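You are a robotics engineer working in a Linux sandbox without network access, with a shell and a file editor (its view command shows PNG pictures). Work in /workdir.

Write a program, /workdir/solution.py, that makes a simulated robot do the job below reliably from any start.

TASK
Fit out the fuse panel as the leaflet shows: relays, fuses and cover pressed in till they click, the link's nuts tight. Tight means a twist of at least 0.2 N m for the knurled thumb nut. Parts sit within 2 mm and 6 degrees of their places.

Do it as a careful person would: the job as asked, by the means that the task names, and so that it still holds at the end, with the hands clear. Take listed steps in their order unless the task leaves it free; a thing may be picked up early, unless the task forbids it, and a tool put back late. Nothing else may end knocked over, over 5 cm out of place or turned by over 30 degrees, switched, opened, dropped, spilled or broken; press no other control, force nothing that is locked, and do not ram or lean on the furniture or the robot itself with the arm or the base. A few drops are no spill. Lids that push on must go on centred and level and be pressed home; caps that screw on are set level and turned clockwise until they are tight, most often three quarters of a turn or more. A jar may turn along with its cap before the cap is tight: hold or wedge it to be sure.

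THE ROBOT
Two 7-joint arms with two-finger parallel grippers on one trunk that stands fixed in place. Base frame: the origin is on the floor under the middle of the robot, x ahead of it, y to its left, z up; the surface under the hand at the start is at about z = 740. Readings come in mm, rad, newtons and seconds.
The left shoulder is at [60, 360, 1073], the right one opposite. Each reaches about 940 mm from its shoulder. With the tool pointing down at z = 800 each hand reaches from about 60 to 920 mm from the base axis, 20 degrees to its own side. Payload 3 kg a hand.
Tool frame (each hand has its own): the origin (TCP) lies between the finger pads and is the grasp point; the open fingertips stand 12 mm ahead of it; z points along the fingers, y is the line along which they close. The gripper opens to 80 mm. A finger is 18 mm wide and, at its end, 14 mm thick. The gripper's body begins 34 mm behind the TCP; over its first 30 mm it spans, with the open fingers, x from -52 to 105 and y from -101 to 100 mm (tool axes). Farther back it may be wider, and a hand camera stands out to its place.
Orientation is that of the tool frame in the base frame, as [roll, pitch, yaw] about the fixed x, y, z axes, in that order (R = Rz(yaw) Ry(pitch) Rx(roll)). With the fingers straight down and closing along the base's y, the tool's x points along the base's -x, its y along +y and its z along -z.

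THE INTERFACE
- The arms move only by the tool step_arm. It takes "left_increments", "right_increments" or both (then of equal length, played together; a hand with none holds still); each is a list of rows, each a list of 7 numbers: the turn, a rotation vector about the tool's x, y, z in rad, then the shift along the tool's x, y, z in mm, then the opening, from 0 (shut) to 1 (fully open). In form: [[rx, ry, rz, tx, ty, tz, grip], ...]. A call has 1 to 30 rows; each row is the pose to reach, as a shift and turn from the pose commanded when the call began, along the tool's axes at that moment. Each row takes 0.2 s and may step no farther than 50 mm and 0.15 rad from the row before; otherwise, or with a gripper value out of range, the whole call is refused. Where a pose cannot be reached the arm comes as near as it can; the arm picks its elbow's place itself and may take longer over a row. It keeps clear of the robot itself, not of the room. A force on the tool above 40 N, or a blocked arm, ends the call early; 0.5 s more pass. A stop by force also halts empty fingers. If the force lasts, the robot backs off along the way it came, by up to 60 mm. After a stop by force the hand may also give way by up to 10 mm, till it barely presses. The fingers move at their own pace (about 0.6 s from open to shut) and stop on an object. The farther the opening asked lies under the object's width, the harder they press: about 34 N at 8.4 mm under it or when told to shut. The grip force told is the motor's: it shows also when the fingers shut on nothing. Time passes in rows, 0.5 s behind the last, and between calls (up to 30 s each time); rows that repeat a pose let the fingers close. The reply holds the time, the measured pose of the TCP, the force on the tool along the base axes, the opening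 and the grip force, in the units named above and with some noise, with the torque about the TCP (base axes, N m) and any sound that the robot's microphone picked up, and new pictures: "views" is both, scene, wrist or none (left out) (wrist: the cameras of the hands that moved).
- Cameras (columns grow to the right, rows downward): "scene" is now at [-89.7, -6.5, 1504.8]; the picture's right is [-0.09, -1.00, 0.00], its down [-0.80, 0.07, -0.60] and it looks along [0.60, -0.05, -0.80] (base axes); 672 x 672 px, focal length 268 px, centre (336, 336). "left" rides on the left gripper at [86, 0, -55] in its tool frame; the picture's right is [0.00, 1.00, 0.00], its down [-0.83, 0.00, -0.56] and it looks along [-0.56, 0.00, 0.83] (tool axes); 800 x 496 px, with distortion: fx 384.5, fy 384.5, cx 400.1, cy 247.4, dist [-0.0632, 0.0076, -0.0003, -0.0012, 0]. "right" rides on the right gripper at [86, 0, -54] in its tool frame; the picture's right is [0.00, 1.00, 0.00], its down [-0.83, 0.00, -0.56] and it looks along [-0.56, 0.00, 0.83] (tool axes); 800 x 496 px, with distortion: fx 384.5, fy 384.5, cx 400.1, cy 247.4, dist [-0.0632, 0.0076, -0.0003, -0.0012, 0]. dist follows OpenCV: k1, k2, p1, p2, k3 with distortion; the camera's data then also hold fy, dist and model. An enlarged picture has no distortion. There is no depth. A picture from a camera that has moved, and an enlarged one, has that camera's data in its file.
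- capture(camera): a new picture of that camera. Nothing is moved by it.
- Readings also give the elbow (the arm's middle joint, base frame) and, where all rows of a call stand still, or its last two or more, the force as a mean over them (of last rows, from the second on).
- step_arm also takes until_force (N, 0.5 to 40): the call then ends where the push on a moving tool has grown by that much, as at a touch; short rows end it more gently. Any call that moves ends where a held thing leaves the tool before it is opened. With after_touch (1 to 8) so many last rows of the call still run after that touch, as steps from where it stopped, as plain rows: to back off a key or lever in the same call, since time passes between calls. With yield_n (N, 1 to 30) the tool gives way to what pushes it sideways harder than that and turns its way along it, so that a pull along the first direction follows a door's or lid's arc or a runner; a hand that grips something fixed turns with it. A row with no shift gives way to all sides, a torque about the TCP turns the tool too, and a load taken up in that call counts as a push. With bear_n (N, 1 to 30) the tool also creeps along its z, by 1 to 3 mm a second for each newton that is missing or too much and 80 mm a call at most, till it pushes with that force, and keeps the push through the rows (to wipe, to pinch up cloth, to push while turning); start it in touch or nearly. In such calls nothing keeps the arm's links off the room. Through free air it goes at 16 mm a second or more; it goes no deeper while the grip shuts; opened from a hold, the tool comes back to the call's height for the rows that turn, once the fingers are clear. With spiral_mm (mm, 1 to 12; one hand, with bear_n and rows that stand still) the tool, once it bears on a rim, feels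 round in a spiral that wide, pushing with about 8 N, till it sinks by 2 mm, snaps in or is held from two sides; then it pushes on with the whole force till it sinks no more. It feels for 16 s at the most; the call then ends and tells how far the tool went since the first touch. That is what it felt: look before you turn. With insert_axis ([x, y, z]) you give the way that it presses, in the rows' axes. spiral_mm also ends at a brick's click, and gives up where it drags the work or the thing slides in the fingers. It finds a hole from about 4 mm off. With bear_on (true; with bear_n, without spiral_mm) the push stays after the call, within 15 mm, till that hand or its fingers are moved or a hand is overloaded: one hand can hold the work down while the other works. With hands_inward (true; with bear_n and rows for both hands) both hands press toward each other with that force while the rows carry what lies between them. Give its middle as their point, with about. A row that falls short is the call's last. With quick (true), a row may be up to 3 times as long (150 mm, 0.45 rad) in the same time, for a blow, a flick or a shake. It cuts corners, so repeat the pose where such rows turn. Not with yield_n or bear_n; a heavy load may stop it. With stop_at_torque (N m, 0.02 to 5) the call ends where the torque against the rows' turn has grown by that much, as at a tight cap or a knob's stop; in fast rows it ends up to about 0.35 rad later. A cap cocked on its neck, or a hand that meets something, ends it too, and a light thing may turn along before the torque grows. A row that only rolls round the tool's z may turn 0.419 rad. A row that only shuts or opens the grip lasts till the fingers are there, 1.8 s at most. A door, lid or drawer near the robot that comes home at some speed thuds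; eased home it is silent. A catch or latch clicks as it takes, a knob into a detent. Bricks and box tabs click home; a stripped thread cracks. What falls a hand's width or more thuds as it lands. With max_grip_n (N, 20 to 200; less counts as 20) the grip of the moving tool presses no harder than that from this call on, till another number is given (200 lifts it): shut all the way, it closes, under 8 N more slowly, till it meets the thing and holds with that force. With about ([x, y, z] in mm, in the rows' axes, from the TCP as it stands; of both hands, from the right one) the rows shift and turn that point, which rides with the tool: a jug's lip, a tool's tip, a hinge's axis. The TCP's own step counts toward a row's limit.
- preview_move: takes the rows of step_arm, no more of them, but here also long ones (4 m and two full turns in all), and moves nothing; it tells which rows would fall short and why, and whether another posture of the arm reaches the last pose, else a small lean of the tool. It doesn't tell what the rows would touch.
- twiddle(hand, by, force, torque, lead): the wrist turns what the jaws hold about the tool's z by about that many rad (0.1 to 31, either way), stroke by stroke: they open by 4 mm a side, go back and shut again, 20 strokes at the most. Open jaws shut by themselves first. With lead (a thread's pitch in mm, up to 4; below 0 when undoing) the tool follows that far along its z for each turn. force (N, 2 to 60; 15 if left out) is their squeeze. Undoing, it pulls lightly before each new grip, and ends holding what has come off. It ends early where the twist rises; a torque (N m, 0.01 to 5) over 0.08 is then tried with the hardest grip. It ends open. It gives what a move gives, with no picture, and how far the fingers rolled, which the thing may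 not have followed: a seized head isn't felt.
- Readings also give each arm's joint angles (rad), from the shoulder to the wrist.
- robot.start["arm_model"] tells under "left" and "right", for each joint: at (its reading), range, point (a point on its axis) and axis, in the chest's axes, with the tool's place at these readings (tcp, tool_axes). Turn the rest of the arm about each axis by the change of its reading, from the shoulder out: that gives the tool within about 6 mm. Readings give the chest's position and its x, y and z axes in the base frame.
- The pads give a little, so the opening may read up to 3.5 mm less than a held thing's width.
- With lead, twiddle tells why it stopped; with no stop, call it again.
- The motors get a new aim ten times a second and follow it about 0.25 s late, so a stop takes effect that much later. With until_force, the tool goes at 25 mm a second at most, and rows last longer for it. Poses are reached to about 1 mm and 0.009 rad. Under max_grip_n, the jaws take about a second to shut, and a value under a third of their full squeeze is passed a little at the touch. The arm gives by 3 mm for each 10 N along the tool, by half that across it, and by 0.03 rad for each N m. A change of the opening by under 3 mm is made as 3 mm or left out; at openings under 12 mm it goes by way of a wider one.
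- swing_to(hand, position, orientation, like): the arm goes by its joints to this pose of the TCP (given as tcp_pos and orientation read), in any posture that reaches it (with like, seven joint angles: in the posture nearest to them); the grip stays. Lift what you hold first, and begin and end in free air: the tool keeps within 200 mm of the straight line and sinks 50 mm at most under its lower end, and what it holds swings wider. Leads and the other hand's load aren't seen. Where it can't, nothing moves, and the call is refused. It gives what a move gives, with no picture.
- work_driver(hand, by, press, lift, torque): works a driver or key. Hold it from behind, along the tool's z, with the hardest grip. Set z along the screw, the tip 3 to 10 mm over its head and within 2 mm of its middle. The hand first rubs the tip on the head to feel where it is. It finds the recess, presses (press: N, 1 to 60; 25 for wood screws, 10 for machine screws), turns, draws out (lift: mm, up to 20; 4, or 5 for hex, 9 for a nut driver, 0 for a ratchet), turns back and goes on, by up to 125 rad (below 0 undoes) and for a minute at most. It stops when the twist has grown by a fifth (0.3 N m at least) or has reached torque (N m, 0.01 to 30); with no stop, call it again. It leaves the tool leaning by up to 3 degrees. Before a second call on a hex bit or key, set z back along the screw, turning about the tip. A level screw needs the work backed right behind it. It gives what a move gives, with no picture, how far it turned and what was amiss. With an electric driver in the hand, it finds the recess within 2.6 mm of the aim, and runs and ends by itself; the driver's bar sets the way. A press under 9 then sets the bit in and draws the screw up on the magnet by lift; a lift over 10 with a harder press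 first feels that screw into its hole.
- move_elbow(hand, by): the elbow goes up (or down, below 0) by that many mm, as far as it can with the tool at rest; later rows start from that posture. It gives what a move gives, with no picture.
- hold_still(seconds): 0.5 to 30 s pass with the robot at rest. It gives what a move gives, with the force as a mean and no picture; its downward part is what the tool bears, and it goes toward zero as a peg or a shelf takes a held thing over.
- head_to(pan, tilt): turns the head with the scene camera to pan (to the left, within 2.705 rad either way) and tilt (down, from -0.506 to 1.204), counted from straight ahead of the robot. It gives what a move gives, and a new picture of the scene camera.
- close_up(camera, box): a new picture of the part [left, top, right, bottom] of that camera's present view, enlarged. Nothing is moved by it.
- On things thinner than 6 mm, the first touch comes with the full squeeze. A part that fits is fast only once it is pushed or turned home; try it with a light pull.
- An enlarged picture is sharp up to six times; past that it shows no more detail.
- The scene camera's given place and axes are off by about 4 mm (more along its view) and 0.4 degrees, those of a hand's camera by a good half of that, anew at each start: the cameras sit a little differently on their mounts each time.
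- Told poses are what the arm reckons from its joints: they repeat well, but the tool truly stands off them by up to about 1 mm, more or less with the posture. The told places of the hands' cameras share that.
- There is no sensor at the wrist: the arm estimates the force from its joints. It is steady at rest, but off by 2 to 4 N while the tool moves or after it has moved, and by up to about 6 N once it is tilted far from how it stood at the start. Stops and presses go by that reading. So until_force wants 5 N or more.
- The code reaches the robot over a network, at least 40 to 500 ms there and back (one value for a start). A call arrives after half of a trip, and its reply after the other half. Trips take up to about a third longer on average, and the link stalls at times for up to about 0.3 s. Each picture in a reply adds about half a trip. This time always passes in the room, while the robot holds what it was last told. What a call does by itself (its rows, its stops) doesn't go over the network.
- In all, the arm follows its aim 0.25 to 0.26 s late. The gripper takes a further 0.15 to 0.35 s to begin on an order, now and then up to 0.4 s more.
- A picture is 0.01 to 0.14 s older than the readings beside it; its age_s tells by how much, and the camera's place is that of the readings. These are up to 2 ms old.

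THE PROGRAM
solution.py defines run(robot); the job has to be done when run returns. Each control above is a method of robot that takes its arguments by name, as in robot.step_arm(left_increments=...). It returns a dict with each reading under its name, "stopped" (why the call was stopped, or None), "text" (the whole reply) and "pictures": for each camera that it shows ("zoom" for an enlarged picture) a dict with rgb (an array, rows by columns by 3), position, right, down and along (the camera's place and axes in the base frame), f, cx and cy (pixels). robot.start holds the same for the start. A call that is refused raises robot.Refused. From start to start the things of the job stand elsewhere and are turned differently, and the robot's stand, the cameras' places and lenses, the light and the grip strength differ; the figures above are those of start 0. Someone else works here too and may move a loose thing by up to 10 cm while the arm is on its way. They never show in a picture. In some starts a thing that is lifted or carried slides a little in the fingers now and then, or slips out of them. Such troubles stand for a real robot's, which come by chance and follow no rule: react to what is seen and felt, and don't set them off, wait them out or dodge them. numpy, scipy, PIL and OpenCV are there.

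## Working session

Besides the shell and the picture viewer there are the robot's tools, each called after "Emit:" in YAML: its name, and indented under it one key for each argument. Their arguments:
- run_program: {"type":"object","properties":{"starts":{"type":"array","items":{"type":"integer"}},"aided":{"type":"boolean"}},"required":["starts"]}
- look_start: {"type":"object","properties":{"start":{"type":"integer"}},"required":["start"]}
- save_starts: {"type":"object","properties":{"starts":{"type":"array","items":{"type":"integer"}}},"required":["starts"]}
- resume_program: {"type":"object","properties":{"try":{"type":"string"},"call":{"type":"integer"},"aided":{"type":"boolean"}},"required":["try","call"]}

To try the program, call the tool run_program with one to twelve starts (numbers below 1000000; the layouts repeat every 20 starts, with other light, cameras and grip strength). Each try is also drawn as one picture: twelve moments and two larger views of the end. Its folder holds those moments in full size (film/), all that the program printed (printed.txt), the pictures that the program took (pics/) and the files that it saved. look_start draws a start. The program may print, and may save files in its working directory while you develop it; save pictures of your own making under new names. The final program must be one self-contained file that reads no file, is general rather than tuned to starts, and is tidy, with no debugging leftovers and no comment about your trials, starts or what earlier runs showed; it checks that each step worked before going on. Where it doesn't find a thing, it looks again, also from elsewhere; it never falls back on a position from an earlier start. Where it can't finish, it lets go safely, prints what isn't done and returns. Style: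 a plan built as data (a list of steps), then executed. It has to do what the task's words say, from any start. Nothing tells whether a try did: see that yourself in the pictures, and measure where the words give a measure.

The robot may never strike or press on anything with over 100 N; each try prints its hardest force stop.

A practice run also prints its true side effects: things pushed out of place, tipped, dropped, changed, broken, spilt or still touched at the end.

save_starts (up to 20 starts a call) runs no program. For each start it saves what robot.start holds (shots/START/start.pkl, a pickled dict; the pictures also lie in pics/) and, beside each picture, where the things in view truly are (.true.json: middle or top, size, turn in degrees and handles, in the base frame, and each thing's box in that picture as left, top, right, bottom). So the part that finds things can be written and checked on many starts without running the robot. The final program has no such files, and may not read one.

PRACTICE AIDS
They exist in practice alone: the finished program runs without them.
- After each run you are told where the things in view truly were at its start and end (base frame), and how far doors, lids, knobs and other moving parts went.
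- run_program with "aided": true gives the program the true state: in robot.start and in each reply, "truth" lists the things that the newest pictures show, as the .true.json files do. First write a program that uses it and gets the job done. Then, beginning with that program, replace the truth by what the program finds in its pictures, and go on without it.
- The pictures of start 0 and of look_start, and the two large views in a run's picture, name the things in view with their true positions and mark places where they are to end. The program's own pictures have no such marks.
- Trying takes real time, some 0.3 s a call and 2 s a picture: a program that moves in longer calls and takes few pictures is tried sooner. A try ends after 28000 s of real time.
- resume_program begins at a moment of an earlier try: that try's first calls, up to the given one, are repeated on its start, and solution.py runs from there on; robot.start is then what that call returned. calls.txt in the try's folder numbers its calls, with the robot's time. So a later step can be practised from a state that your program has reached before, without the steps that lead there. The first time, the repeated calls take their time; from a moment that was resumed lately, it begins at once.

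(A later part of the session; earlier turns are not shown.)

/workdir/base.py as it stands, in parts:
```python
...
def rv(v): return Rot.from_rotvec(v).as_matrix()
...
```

View /workdir/v/a.png

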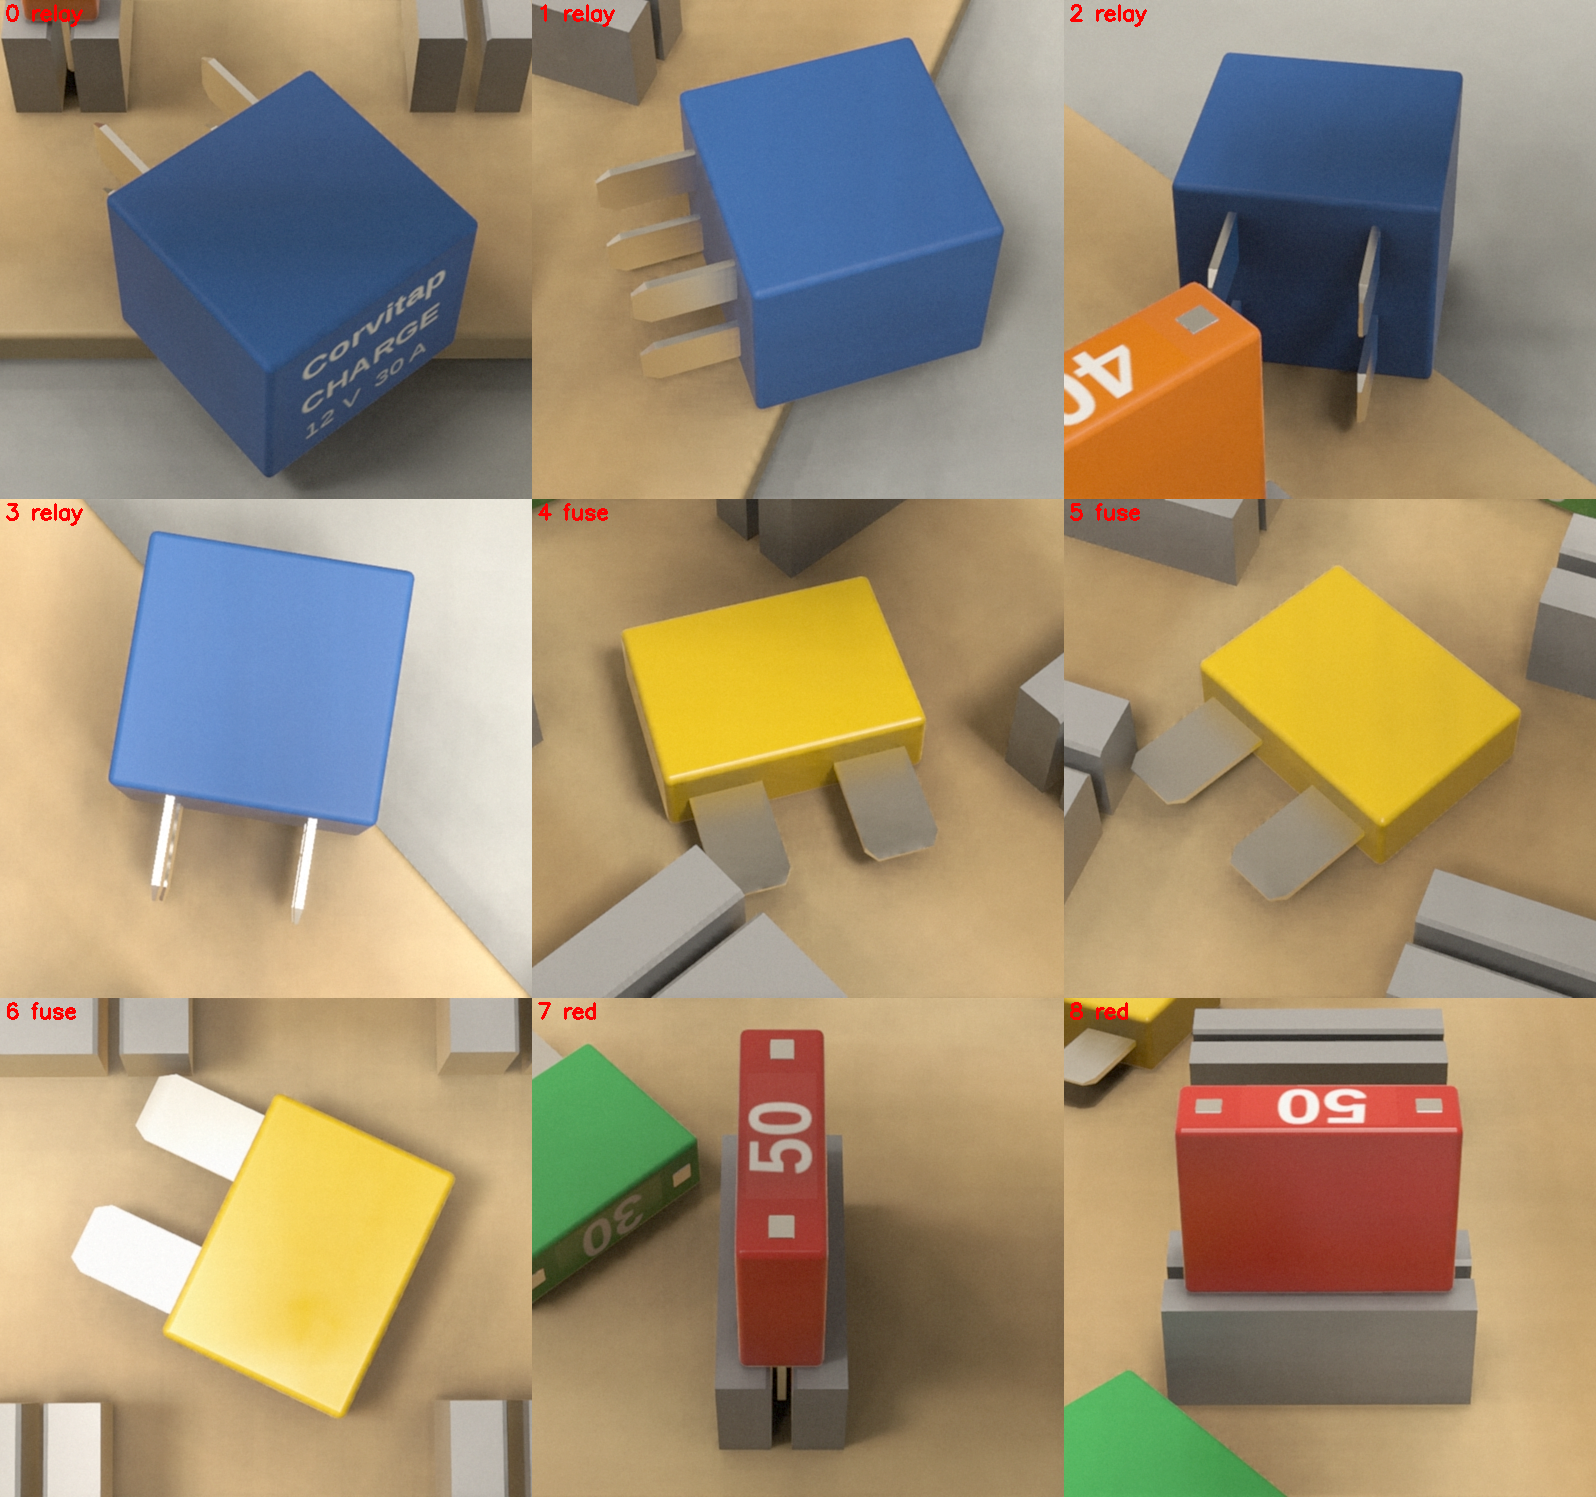

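View /workdir/v/b.png

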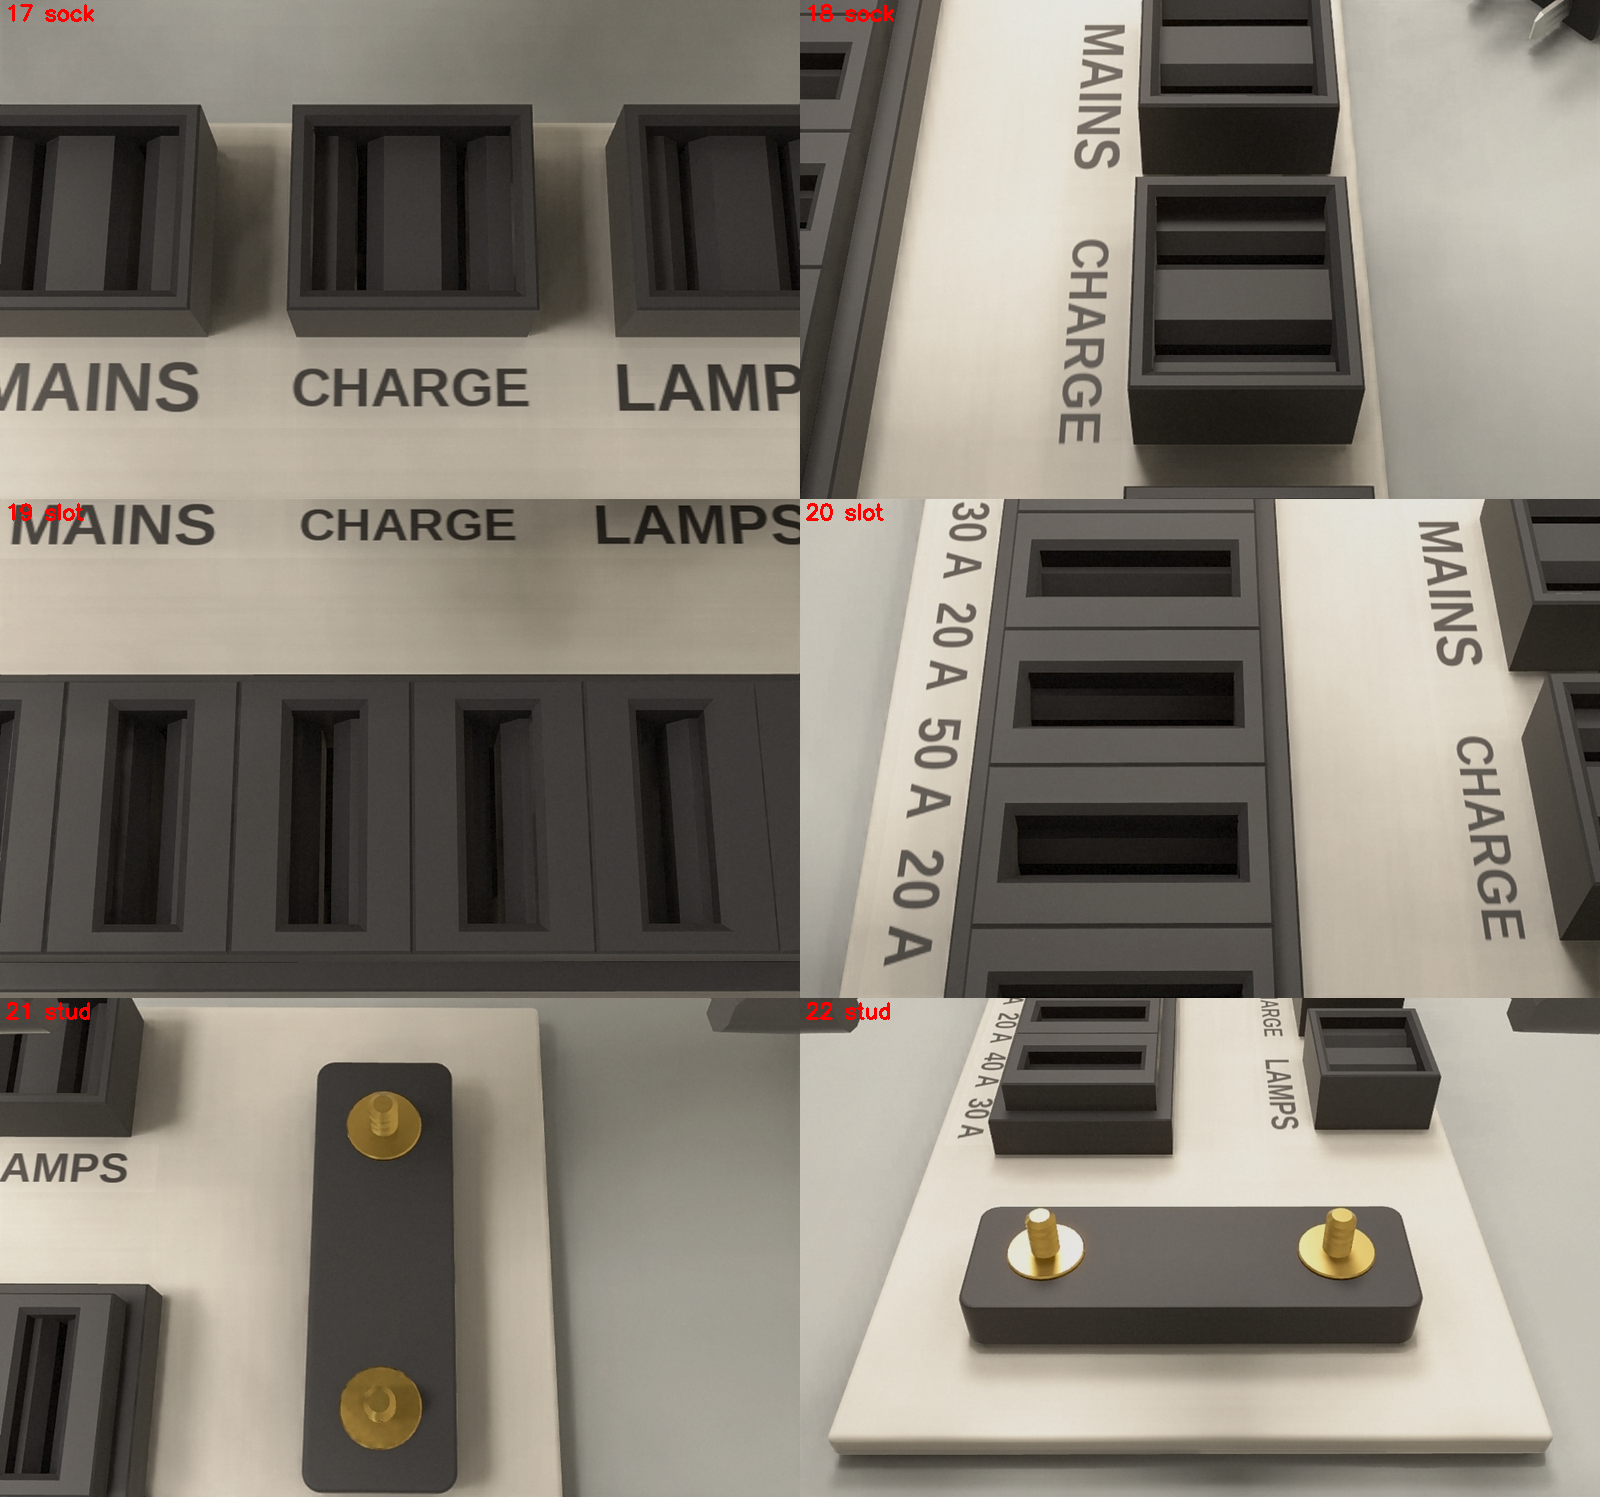

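View /workdir/v/c.png

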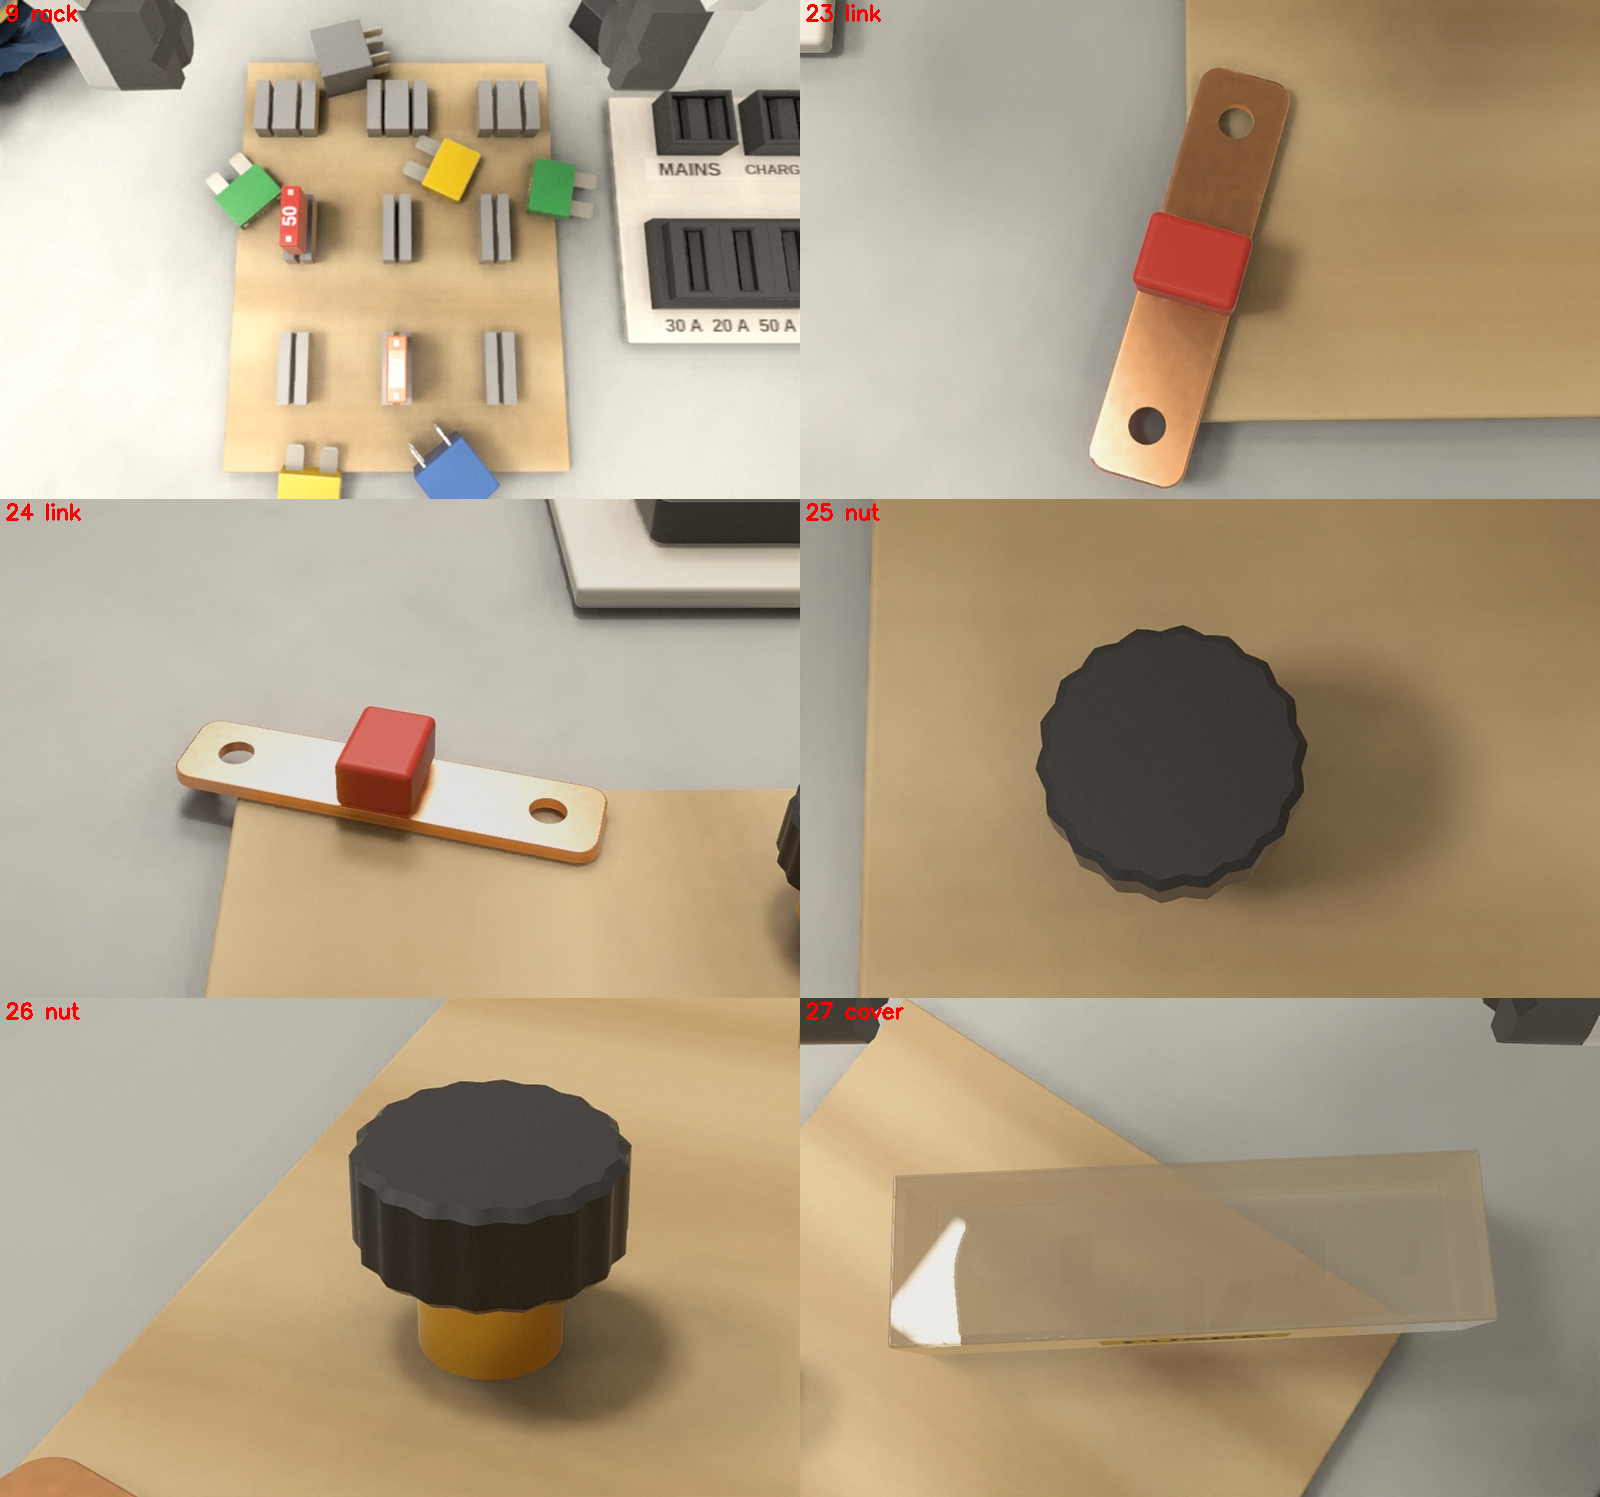

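View /workdir/runs/005_start0/film.png

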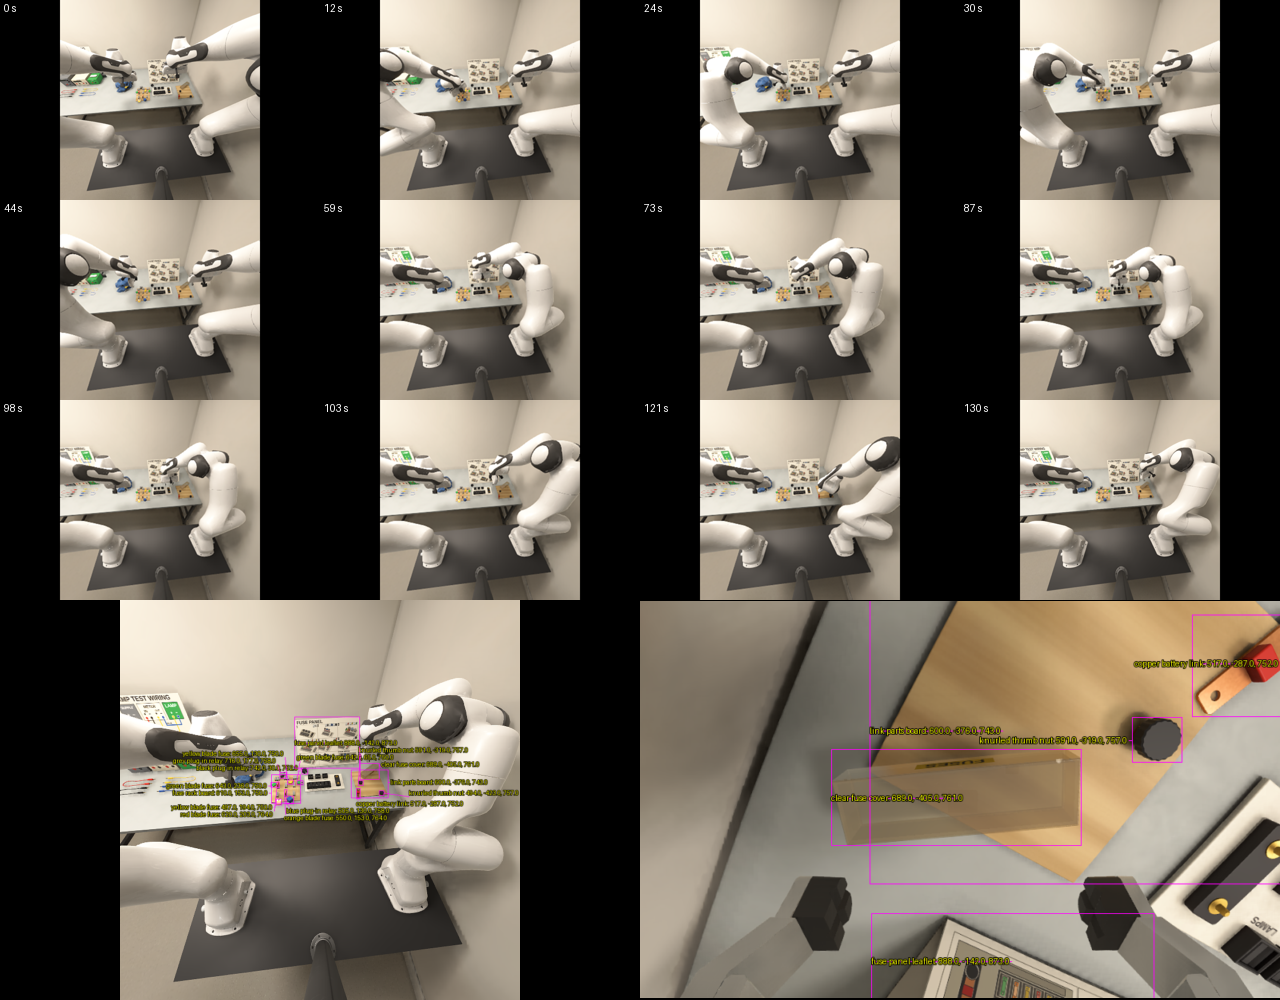

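```bash
cd /workdir
cat > t2.py <<'EOF'
from base import *
out=pickle.load(open('runs/005_start0/geo.pkl','rb'))
def ray(i,u,v,ox,oy):
    P=out[i]['P'];H,W=P['rgb'].shape[:2]
    u=W-1-(u-ox)*W/800;v=H-1-(v-oy)*H/499
    d=P['along']+P['right']*(u-P['cx'])/P['f']+P['down']*(v-P['cy'])/P['f']
    return P['position'],d/np.linalg.norm(d)
O={17:(0,0),18:(800,0),19:(0,499),20:(800,499),21:(0,998),22:(800,998),23:(800,0),24:(0,499),25:(800,499),26:(0,998),27:(800,998)}
for i in range(9):O[i]=((i%3)*532-134,(i//3)*499)
def tri(n,*a,o=(630,-90,740)):
    A=np.zeros((3,3));b=np.zeros(3);rs=[ray(i,u,v,*O[i]) for i,u,v in a]
    for c,d in rs:M=np.eye(3)-np.outer(d,d);A+=M;b+=M@c
    X=np.linalg.solve(A,b);print(n,np.round(X-o,1),np.round([np.linalg.norm(np.cross(X-c,d)) for c,d in rs],1));return X
def onz(n,i,u,v,z,o=(630,-90,740)):
    c,d=ray(i,u,v,*O[i]);X=c+d*(740+z-c[2])/d[2];print(n,np.round(X-o,1));return X
if __name__=='__main__':
  tri('stud r',(21,384,1101),(22,1341,1213));tri('stud f',(21,378,1401),(22,1041,1215))
  tri('wash r',(21,384,1125),(22,1336,1252));tri('wash f',(21,381,1408),(22,1045,1253))
  tri('plate rr',(21,538,1008),(22,1552,1438))
  tri('up rr',(21,126,1294),(22,1157,1083));tri('low rr',(21,162,1296),(22,1172,1120));tri('low rr bot',(21,152,1284),(22,1172,1154))
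  tri('sock3 fr',(21,133,1109),(22,1316,1078));tri('sock3 fr bot',(21,131,1136),(22,1315,1129))
  tri('sock2 fr',(17,539,310),(18,1129,387));tri('sock2 rr',(17,532,105),(18,1364,387));tri('sock2 rl',(17,293,105),(18,1346,177));tri('sock2 fl',(17,287,310),(18,1136,177))
  tri('slot3 fr',(19,368,932),(20,997,882));tri('slot3 rr',(19,367,699),(20,1249,882));tri('slot3 rl',(19,282,699),(20,1247,802));tri('slot3 fl',(19,276,932),(20,1005,802))
  tri('slot2 fr',(19,183,932),(20,1013,727));tri('slot2 rl',(19,108,699),(20,1243,660))
  for i in (23,24,25,26,27,9):print(out[i]['P']['rgb'].shape)
  o=(0,0,740)
  tri('hole1',(23,1236,121),(24,548,810),o=o);tri('hole2',(23,1147,425),(24,236,752),o=o)
  tri('red',(23,1154,212),(24,436,715),o=o);tri('red',(23,1252,236),(24,422,776),o=o);tri('red',(23,1236,311),(24,339,763),o=o);tri('red',(23,1133,286),(24,369,706),o=o)
EOF
python3 t2.py
```

```text
stud r [ 28.9 -86.   26.1] [0.7 0.7]
stud f [-32.4 -85.6  24.9] [0.4 0.4]
wash r [ 29.1 -85.7  14.6] [0.5 0.5]
wash f [-32.7 -85.9  14.4] [0.5 0.5]
plate rr [  67.3 -123.4    1.9] [0.5 0.5]
up rr [-11.  -35.3  23.1] [0.2 0.2]
low rr [ -8.3 -39.5  14.5] [1.2 1.2]
low rr bot [ -5.7 -34.3   1.3] [2.1 2.1]
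sock3 fr [ 29.  -32.6  23. ] [0.1 0.1]
sock3 fr bot [ 31.9 -25.4   2.1] [0.4 0.4]
sock2 fr [30.8 20.3 17.7] [0.5 0.5]
sock2 rr [62.3 20.3 17.8] [0.5 0.5]
sock2 rl [62.4 56.  17.4] [0.5 0.5]
sock2 fl [30.8 56.  17.4] [0.6 0.6]
slot3 fr [-47.3  41.2 -13.6] [7.3 7.3]
slot3 rr [ -6.2  42.4 -16.1] [6.8 6.8]
slot3 rl [ -6.4  57.2 -14.9] [6.5 6.5]
slot3 fl [-47.4  56.2 -12.9] [7.2 7.2]
slot2 fr [-47.3  71.3 -12.1] [7. 7.]
slot2 rl [ -6.7  87.1 -13.1] [6.2 6.2]
(499, 800, 3)
(499, 800, 3)
(499, 800, 3)
(499, 800, 3)
(499, 800, 3)
(499, 800, 3)
hole1 [ 544.2 -293.7    3.7] [0. 0.]
hole2 [ 485.3 -276.8    3.6] [0.1 0.1]
red [ 523.8 -278.2   13.6] [0.2 0.2]
red [ 520.1 -296.    13.4] [1. 1.]
red [ 505.8 -293.    13.9] [0.6 0.6]
red [ 510.6 -274.4   12.7] [0.6 0.6]
```

```bash
cd /workdir; cat > meas.py <<'EOF'
"""dev only: measure dimensions by edge fitting with free parameters"""
from base import *
from scipy.optimize import least_squares
class E:
    def __init__(s): s.P=[];s.T=[];s.A=[];s.B=[];s.r=[];s.boxes=[]
    def line(s,a,b,n1,n2,n=10,r=0,m=0.12):
        a=np.array(a,float);b=np.array(b,float);t=(b-a)/np.linalg.norm(b-a)
        for k in np.linspace(m,1-m,n): s.P.append(a+(b-a)*k);s.T.append(t);s.A.append(n1);s.B.append(n2);s.r.append(r)
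    def box(s,c,h,r=0,n=10,bottom=True,m=0.12,vert=True,occl=True):
        c=np.array(c,float);h=np.array(h,float);I=np.eye(3)
        if occl:s.boxes.append((c,h))
        for k in range(3):
            i,j=(k+1)%3,(k+2)%3
            for a in(-1,1):
                for b in(-1,1):
                    o=I[i]*a*(h[i]-r)+I[j]*b*(h[j]-r)
                    if not bottom and o[2]<0: continue
                    if not vert and k==2: continue
                    s.line(c+o-I[k]*h[k],c+o+I[k]*h[k],I[i]*a,I[j]*b,n,r,m)
    def rect(s,c,hx,hy,n=8):
        c=np.array(c,float);q=[c+[a*hx,b*hy,0] for a,b in((-1,-1),(1,-1),(1,1),(-1,1))]
        for i in range(4): s.line(q[i],q[(i+1)%4],[0,0,1],[0,0,1],n)
    def ring(s,c,R,up=1,n=24,flat=False):
        for a in np.linspace(0,2*np.pi,n,endpoint=False):
            d=np.array([np.cos(a),np.sin(a),0]);s.P.append(np.array(c)+R*d);s.T.append([-d[1],d[0],0]);s.A.append([0,0,up]);s.B.append([0,0,up] if flat else d);s.r.append(0)
    def done(s):
        for k in 'PTABr':setattr(s,k,np.array(getattr(s,k),float))
        return s
def cam(v,d):
    P=v['P'];R=np.c_[P['right'],P['down'],P['along']];u,_,w=np.linalg.svd(R);R=u@w
    return P['position']+R@d[:3],R@rv(d[3:]*1e-3)
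def proj(v,C,R,X):
    q=(X-C)@R;P=v['P'];return np.c_[P['cx']+P['f']*q[:,0]/q[:,2],P['cy']+P['f']*q[:,1]/q[:,2]]
def pts(e,pose,v,C,R):
    Ro=rv(pose[3:]);c=Ro.T@(C-pose[:3]);d=c-e.P;d/=np.linalg.norm(d,axis=1)[:,None]
    a=(e.A*d).sum(1);b=(e.B*d).sum(1);sil=(a>0)!=(b>0)
    o=np.cross(e.T,d);o/=np.linalg.norm(o,axis=1)[:,None]+1e-9;o*=np.sign((o*(e.A+e.B)).sum(1))[:,None]
    o=np.where(sil[:,None],o,(e.A+e.B)/np.sqrt(2))
    X=e.P+o*e.r[:,None];vis=(np.maximum(a,b)>0.08)&(np.abs(np.minimum(a,b))>0.08)&(sil|(e.r==0))
    for bc,h in e.boxes:
        t1=(bc-h+0.4-X)/d;t2=(bc+h-0.4-X)/d
        lo=np.minimum(t1,t2).max(1);hi=np.maximum(t1,t2).min(1);vis&=~((hi>lo)&(hi>0.8))
    u=proj(v,C,R,X@Ro.T+pose[:3]);t=proj(v,C,R,(X+e.T*.1)@Ro.T+pose[:3])-u;t/=np.linalg.norm(t,axis=1)[:,None]
    return u,np.c_[-t[:,1],t[:,0]],vis
def match(v,u,n,w):
    if 'g' not in v: v['g']=cv2.GaussianBlur((v['P']['rgb']/255.).astype('f4')**0.6,(0,0),1.0)
    s=np.arange(-w-1,w+1.01,0.5);t=np.c_[n[:,1],-n[:,0]]
    pf=0
    for k in(-3,0,3):
        q=(u[:,None]+n[:,None]*s[None,:,None]+k*t[:,None]).astype('f4');pf=pf+cv2.remap(v['g'],q[...,0],q[...,1],cv2.INTER_LINEAR,borderMode=cv2.BORDER_REPLICATE)/3
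    g=np.linalg.norm(pf[:,2:]-pf[:,:-2],axis=2);s=s[1:-1]
    pk=(g[:,1:-1]>=g[:,2:])&(g[:,1:-1]>g[:,:-2]);sc=pk*np.sqrt(g[:,1:-1])*np.exp(-.5*(s[1:-1]/(w*.7))**2)
    i=sc.argmax(1)+1;k=np.arange(len(u));a,b,c=g[k,i-1],g[k,i],g[k,i+1]
    off=s[i]+0.25*(a-c)/np.minimum(a-2*b+c,-1e-9)
    H,W=v['g'].shape[:2]
    ok=(sc.max(1)>0)&(b>0.008)&(u[:,0]>8)&(u[:,0]<W-8)&(u[:,1]>8)&(u[:,1]<H-8)
    return u+n*off[:,None],ok
def bundle(items,par,cams,free,ws=(12,8,5,3,2,2)):
    """items: (model fn(par)->E, pose fn(par), views)"""
    def unpack(x):
        p=dict(par);c=dict(cams);i=0
        for k in free:
            if k in cams:c[k]=x[i:i+6];i+=6
            else:p[k]=x[i];i+=1
        return p,c
    x=np.concatenate([np.atleast_1d(cams[k] if k in cams else par[k]) for k in free]).astype(float);x0=x.copy()
    for w in ws:
        p,c=unpack(x);M=[]
        for mf,pf,vs in items:
            e=mf(p).done()
            for v in vs:
                u,n,vis=pts(e,pf(p),v,*cam(v,c[v['hand']]));m,ok=match(v,u,n,w);M.append((m,n,ok&vis))
        def res(x):
            p,c=unpack(x);o=[];k=0
            for mf,pf,vs in items:
                e=mf(p).done()
                for v in vs:
                    u,_,_=pts(e,pf(p),v,*cam(v,c[v['hand']]));m,n,ok=M[k];k+=1;o.append(((u-m)*n).sum(1)[ok])
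            return np.concatenate(o+[(x-x0)*0.05])
        r=least_squares(res,x,loss='cauchy',f_scale=w/3,max_nfev=6,diff_step=None);x=r.x
    print('n',len(r.fun),'med',np.median(np.abs(r.fun)))
    p,c=unpack(x);par.update(p);cams.update(c)
    print({k:np.round(cams[k] if k in cams else par[k],2 if k[-2:] not in('ax','ay','az') else 4).tolist() for k in free})
def overlay(items,par,cams,name,cols=2,crop=None):
    ims=[]
    for mf,pf,vs in items:
        e=mf(par).done()
        for v in vs:
            im=(255*(v['P']['rgb']/255.)**0.6).astype('u1').copy();u,n,vis=pts(e,pf(par),v,*cam(v,cams[v['hand']]))
            for q in u[vis]:cv2.circle(im,(int(q[0]*16),int(q[1]*16)),20,(255,0,255),-1,cv2.LINE_AA,4)
            im=im[::-1,::-1]
            ims.append(im[:,400-crop:400+crop] if crop else im)
    while len(ims)%cols: ims.append(ims[0]*0)
    cv2.imwrite(name,np.vstack([np.hstack(ims[i:i+cols]) for i in range(0,len(ims),cols)])[...,::-1])
EOF
cat > m1.py <<'EOF'
from meas import *
out=pickle.load(open('runs/005_start0/geo.pkl','rb'))
par=dict(px=630,py=-90,pz=740,paz=0,hx=68,hy=125,hz=4,sx=47,sy=38,sp=46,shx=15.8,shy=17.8,sz=21,fx=-30,fy=37,lhx=22.5,lhy=75,lz=14,uhx=20,uhy=72,uz=23,fp=24,qhx=16,qhy=6,bx=0,by=-87,bhx=44,bhy=14,bz=15,wd=31,wr=8,wz=15.5)
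def panel(p):
    e=E();g=type('o',(),p)
    e.box([0,0,g.hz/2],[g.hx,g.hy,g.hz/2],r=0.8,n=20,bottom=False,vert=False)
    for k in(-1,0,1): e.box([g.sx,g.sy+k*g.sp,(g.sz+g.hz)/2],[g.shx,g.shy,(g.sz-g.hz)/2])
    e.box([g.fx,g.fy,(g.lz+g.hz)/2],[g.lhx,g.lhy,(g.lz-g.hz)/2],n=16)
    e.box([g.fx,g.fy,(g.lz+g.uz)/2],[g.uhx,g.uhy,(g.uz-g.lz)/2],n=16,bottom=False)
    for k in range(6): e.rect([g.fx,g.fy+(k-2.5)*g.fp,g.uz],g.qhx,g.qhy,5)
    e.box([g.bx,g.by,(g.bz+g.hz)/2],[g.bhx,g.bhy,(g.bz-g.hz)/2],vert=False,m=0.2)
    for k in(-1,1): e.ring([g.bx+k*g.wd,g.by,g.wz],g.wr,flat=True)
    return e
pose=lambda p:np.array([p['px'],p['py'],p['pz'],0,0,p['paz']])
cams=dict(left=np.zeros(6),right=np.zeros(6))
it=[(panel,pose,out[11:23])]
if __name__=='__main__':
  bundle([(panel,pose,out[11:17])],par,cams,['left','right','px','py','paz','sx','sy','sp','sz','fx','fy','bx','by','bhx','bhy','bz','lhx','lhy'],ws=(14,10,6,4))
  bundle(it,par,cams,['left','right']+[k for k in par if k not in('pz',)],ws=(8,6,4,3))
  pickle.dump((par,cams),open('m1.pkl','wb'))
  overlay([(panel,pose,[out[i] for i in(12,13,17,18,20,22)])],par,cams,'v/a.png')
EOF
time python3 m1.py
```

```text
n 3421 med 0.9321433044008083
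{'left': [2.64, -0.78, 2.47, 9.81, -16.15, 7.35], 'right': [-1.31, -0.4, 2.0, -4.2, -3.33, 2.6], 'px': 629.63, 'py': -89.73, 'paz': -0.0026, 'sx': 48.9, 'sy': 36.11, 'sp': 48.44, 'sz': 20.1, 'fx': -28.54, 'fy': 36.04, 'bx': 0.24, 'by': -88.83, 'bhx': 46.06, 'bhy': 15.05, 'bz': 14.81, 'lhx': 22.41, 'lhy': 76.23}
n 4883 med 0.33640729214701076
{'left': [-0.12, -2.14, 0.7, -4.43, -6.04, 1.73], 'right': [-2.04, 2.71, -0.81, -0.87, 0.09, -0.36], 'px': 629.86, 'py': -89.66, 'paz': 0.0006, 'hx': 67.75, 'hy': 124.82, 'hz': 8.15, 'sx': 47.97, 'sy': 36.08, 'sp': 47.98, 'shx': 15.29, 'shy': 17.34, 'sz': 24.86, 'fx': -27.99, 'fy': 36.04, 'lhx': 23.01, 'lhy': 76.01, 'lz': 18.59, 'uhx': 19.15, 'uhy': 71.76, 'uz': 27.15, 'fp': 24.03, 'qhx': 16.12, 'qhy': 5.95, 'bx': -0.04, 'by': -87.99, 'bhx': 45.8, 'bhy': 14.7, 'bz': 19.66, 'wd': 30.02, 'wr': 7.93, 'wz': 20.88}
real	0m21.058s
user	0m24.359s
sys	0m0.271s
```

View /workdir/v/a.png

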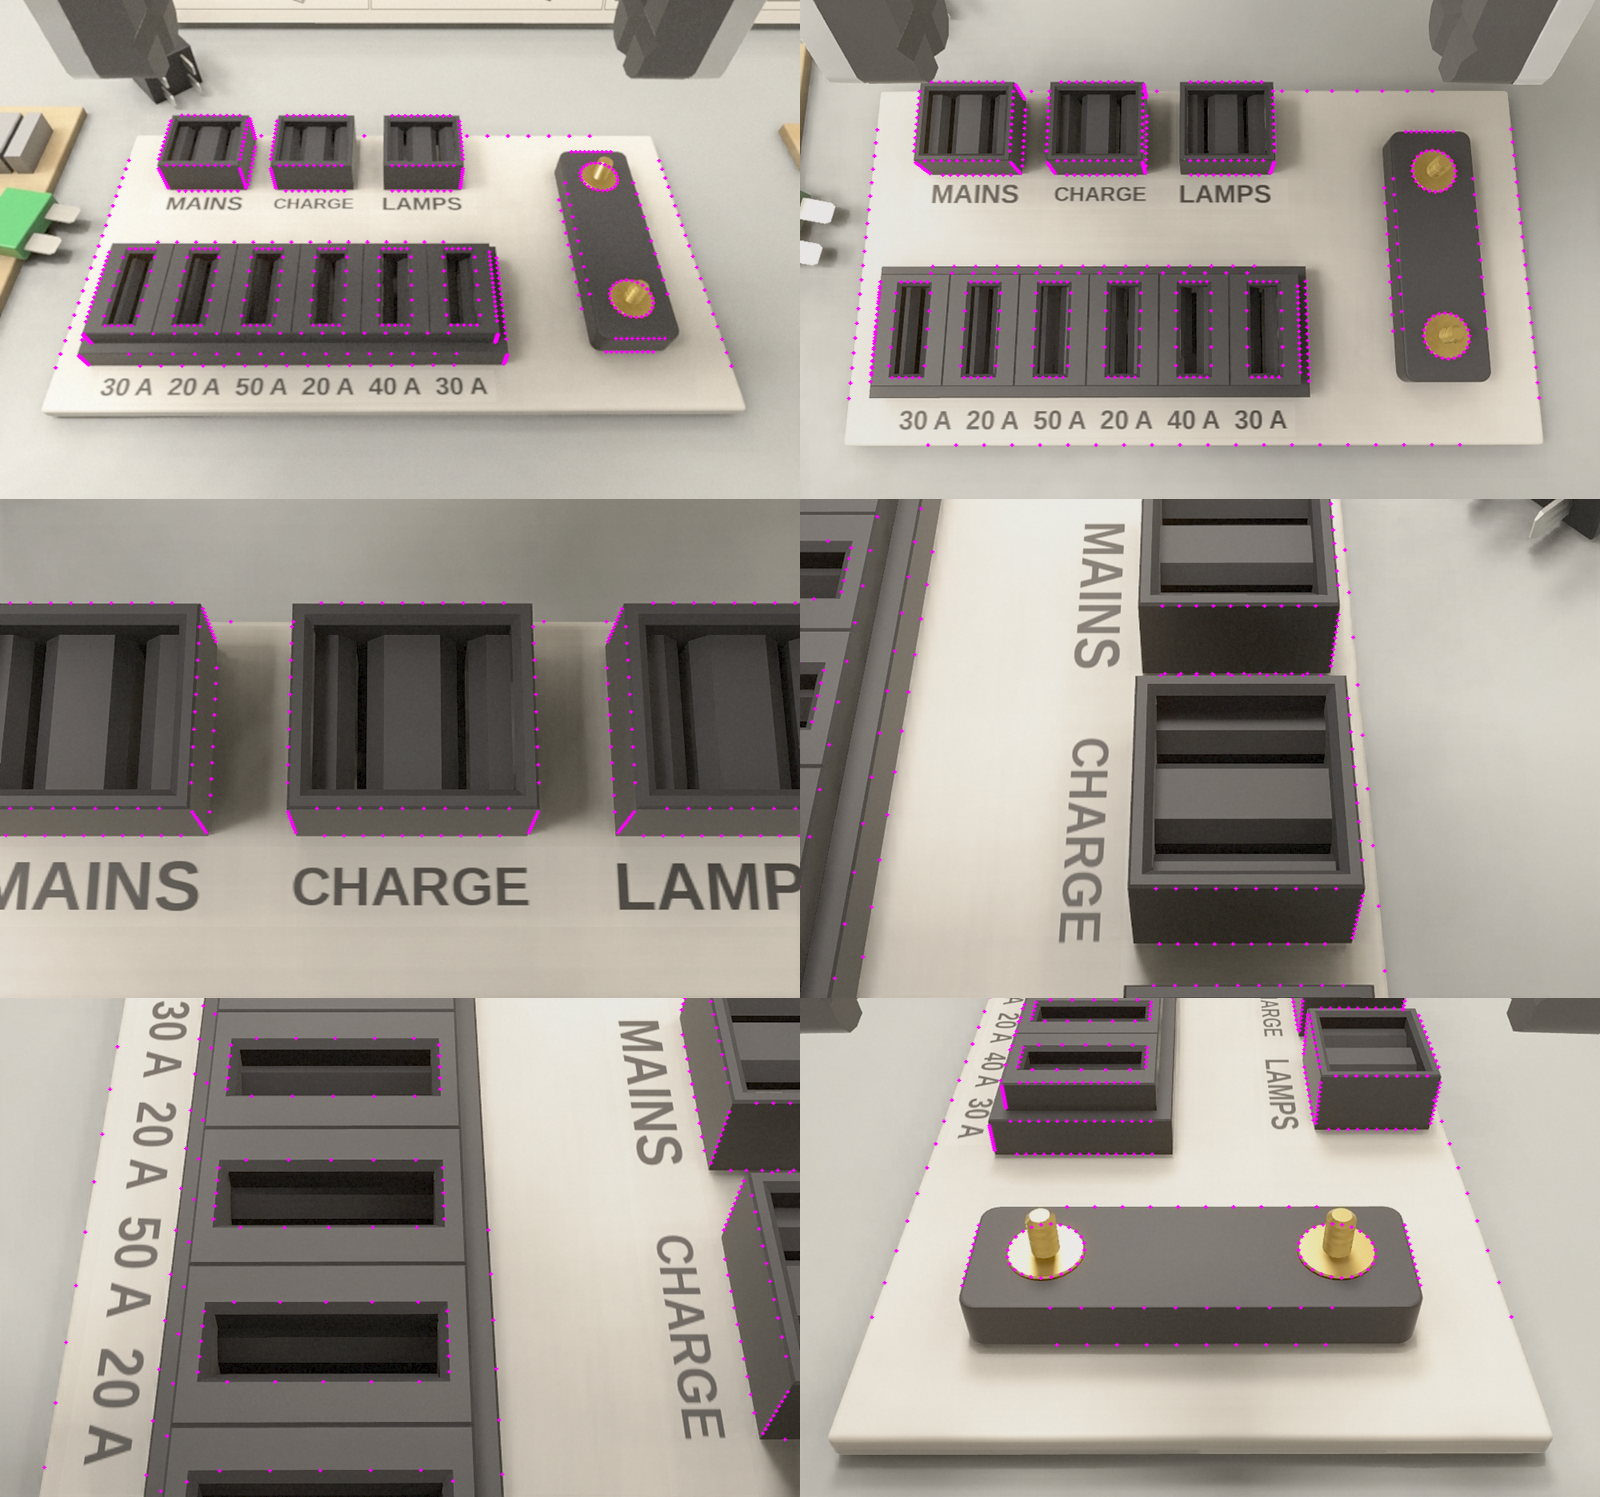

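```bash
cd /workdir; cat > m2.py <<'EOF'
from meas import *
import m1,t2
out=m1.out
par,cams=pickle.load(open('m1.pkl','rb'))
for v in t2.out:
    C,R=cam(v,cams[v['hand']]);v['P'].update(position=C,right=R[:,0],down=R[:,1],along=R[:,2])
tri=t2.tri
tri('stud r',(21,384,1101),(22,1341,1213));tri('stud f',(21,378,1401),(22,1041,1215))
tri('plate rr',(21,538,1008),(22,1552,1438))
o=(0,0,740)
tri('hole1',(23,1236,121),(24,548,810),o=o);tri('hole2',(23,1147,425),(24,236,752),o=o)
tri('red',(23,1154,212),(24,436,715),o=o);tri('red',(23,1133,286),(24,369,706),o=o)
tri('nut top',(25,1171,756),(26,490,1150),o=o)
tri('rel',(0,309,72),(1,909,39),o=o);tri('rel',(0,108,200),(1,757,295),o=o)
tri('rel',(1,909,39),(3,413,574),o=o);tri('rel',(1,682,95),(3,378,822),o=o);tri('rel',(1,757,295),(3,110,782),o=o);tri('rel',(1,1002,228),(3,153,532),o=o)
def T(x,y,z,a,b,c): pass
par.update(rx=14,ry=12,rz=13,rpx=7.5,rpy=6,rpw=3.1,rpl=12,rpt=0.6,rr=0.8,
  ux=4.45,uy=14.6,uz_=10.8,bly=8.2,blw=4,bll=12.7,ur=0.6)
def relay(p):
    e=E();g=type('o',(),p);e.box([0,0,0],[g.rx,g.ry,g.rz],r=g.rr,n=14)
    for a in(-1,1):
        for b in(-1,1): e.box([a*g.rpx,b*g.rpy,-g.rz-g.rpl/2],[g.rpt,g.rpw,g.rpl/2],n=4,m=0.3)
    return e
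def fuse(p):
    e=E();g=type('o',(),p);e.box([0,0,0],[g.ux,g.uy,g.uz_],r=g.ur,n=14)
    for b in(-1,1): e.box([0,b*g.bly,-g.uz_-g.bll/2],[0.4,g.blw,g.bll/2],n=4,m=0.3)
    return e
def mk(name,c,R):
    w=Rot.from_matrix(R).as_rotvec()
    ks=[name+k for k in('x','y','z','ax','ay','az')]
    par.update(zip(ks,[*c,*w]));return (lambda p:np.array([p[k] for k in ks])),ks
d=np.radians
def fr(z,x):z=np.array(z,float);x=np.array(x,float);return np.c_[x,np.cross(z,x),z]
a=d(-141);z=np.array([np.cos(a),np.sin(a),0]);pr_,kr=mk('R',np.array([505,130,758])+6*z,fr(z,np.cross([0,0,1],z)))
a=d(-117);z=np.array([np.cos(a),np.sin(a),0]);pf,kf=mk('F',np.array([655,130,750.5])+6.3*z,fr(z,[0,0,1]))
ps,ks=mk('S',[620,203,771],fr([0,0,1],[0,1,0]))
it=[(relay,pr_,out[0:4]),(fuse,pf,out[4:7]),(fuse,ps,out[7:9])]
bundle(it,par,cams,kr+kf+ks,ws=(25,16,10,6))
bundle(it+[(m1.panel,m1.pose,out[11:13])],par,cams,['left']+kr+kf+ks+'rx ry rz rpx rpy rpw rpl ux uy uz_ bly blw bll'.split(),ws=(10,8,6,4,3))
overlay([(relay,pr_,out[1:4]),(fuse,pf,out[4:7:2]),(fuse,ps,out[8:9])],par,cams,'v/a.png',3,266)
pickle.dump((par,cams),open('m2.pkl','wb'))
EOF
time python3 m2.py
```

```text
stud r [ 29.8 -88.1  31.6] [0.3 0.3]
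stud f [-29.9 -87.6  30.4] [0.1 0.1]
plate rr [  67.1 -124.5    8.2] [0.1 0.1]
hole1 [ 545.6 -295.6    9.1] [0. 0.]
hole2 [ 487.9 -279.1    9. ] [0. 0.]
red [ 525.6 -280.4   18.8] [0.3 0.3]
red [ 512.7 -276.6   18. ] [0.7 0.7]
nut top [ 591.1 -318.6   27.2] [0. 0.]
rel [495.5 126.2  53.4] [2.4 2.4]
rel [502.4 145.   28.9] [0.1 0.1]
rel [490.8 132.7  59.5] [1.8 1.8]
rel [506.6 146.1  59.7] [1.3 1.3]
rel [518.7 116.4 -22.6] [3.4 3.4]
rel [490.6  94.1 -21.9] [4. 4.]
n 866 med 0.8630928653399081
{'Rx': 501.28, 'Ry': 126.37, 'Rz': 757.38, 'Rax': 1.4677, 'Ray': -0.6942, 'Raz': -0.69, 'Fx': 653.06, 'Fy': 124.19, 'Fz': 749.41, 'Fax': 0.8655, 'Fay': -1.3767, 'Faz': 0.8808, 'Sx': 620.26, 'Sy': 202.69, 'Sz': 770.05, 'Sax': -0.0053, 'Say': -0.0105, 'Saz': 1.5862}
n 2074 med 0.3877213529216058
{'left': [-0.37, -1.43, 0.61, -1.61, -5.16, 1.25], 'Rx': 500.92, 'Ry': 126.04, 'Rz': 757.72, 'Rax': 1.4617, 'Ray': -0.6958, 'Raz': -0.6883, 'Fx': 652.97, 'Fy': 124.26, 'Fz': 749.92, 'Fax': 0.8695, 'Fay': -1.3796, 'Faz': 0.8738, 'Sx': 620.15, 'Sy': 203.1, 'Sz': 770.63, 'Sax': 0.0014, 'Say': 0.0013, 'Saz': 1.5679, 'rx': 14.02, 'ry': 12.03, 'rz': 13.57, 'rpx': 7.52, 'rpy': 6.03, 'rpw': 3.08, 'rpl': 11.38, 'ux': 4.45, 'uy': 14.52, 'uz_': 10.77, 'bly': 8.13, 'blw': 4.1, 'bll': 12.75}
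real	0m17.920s
user	0m22.248s
sys	0m0.244s
```

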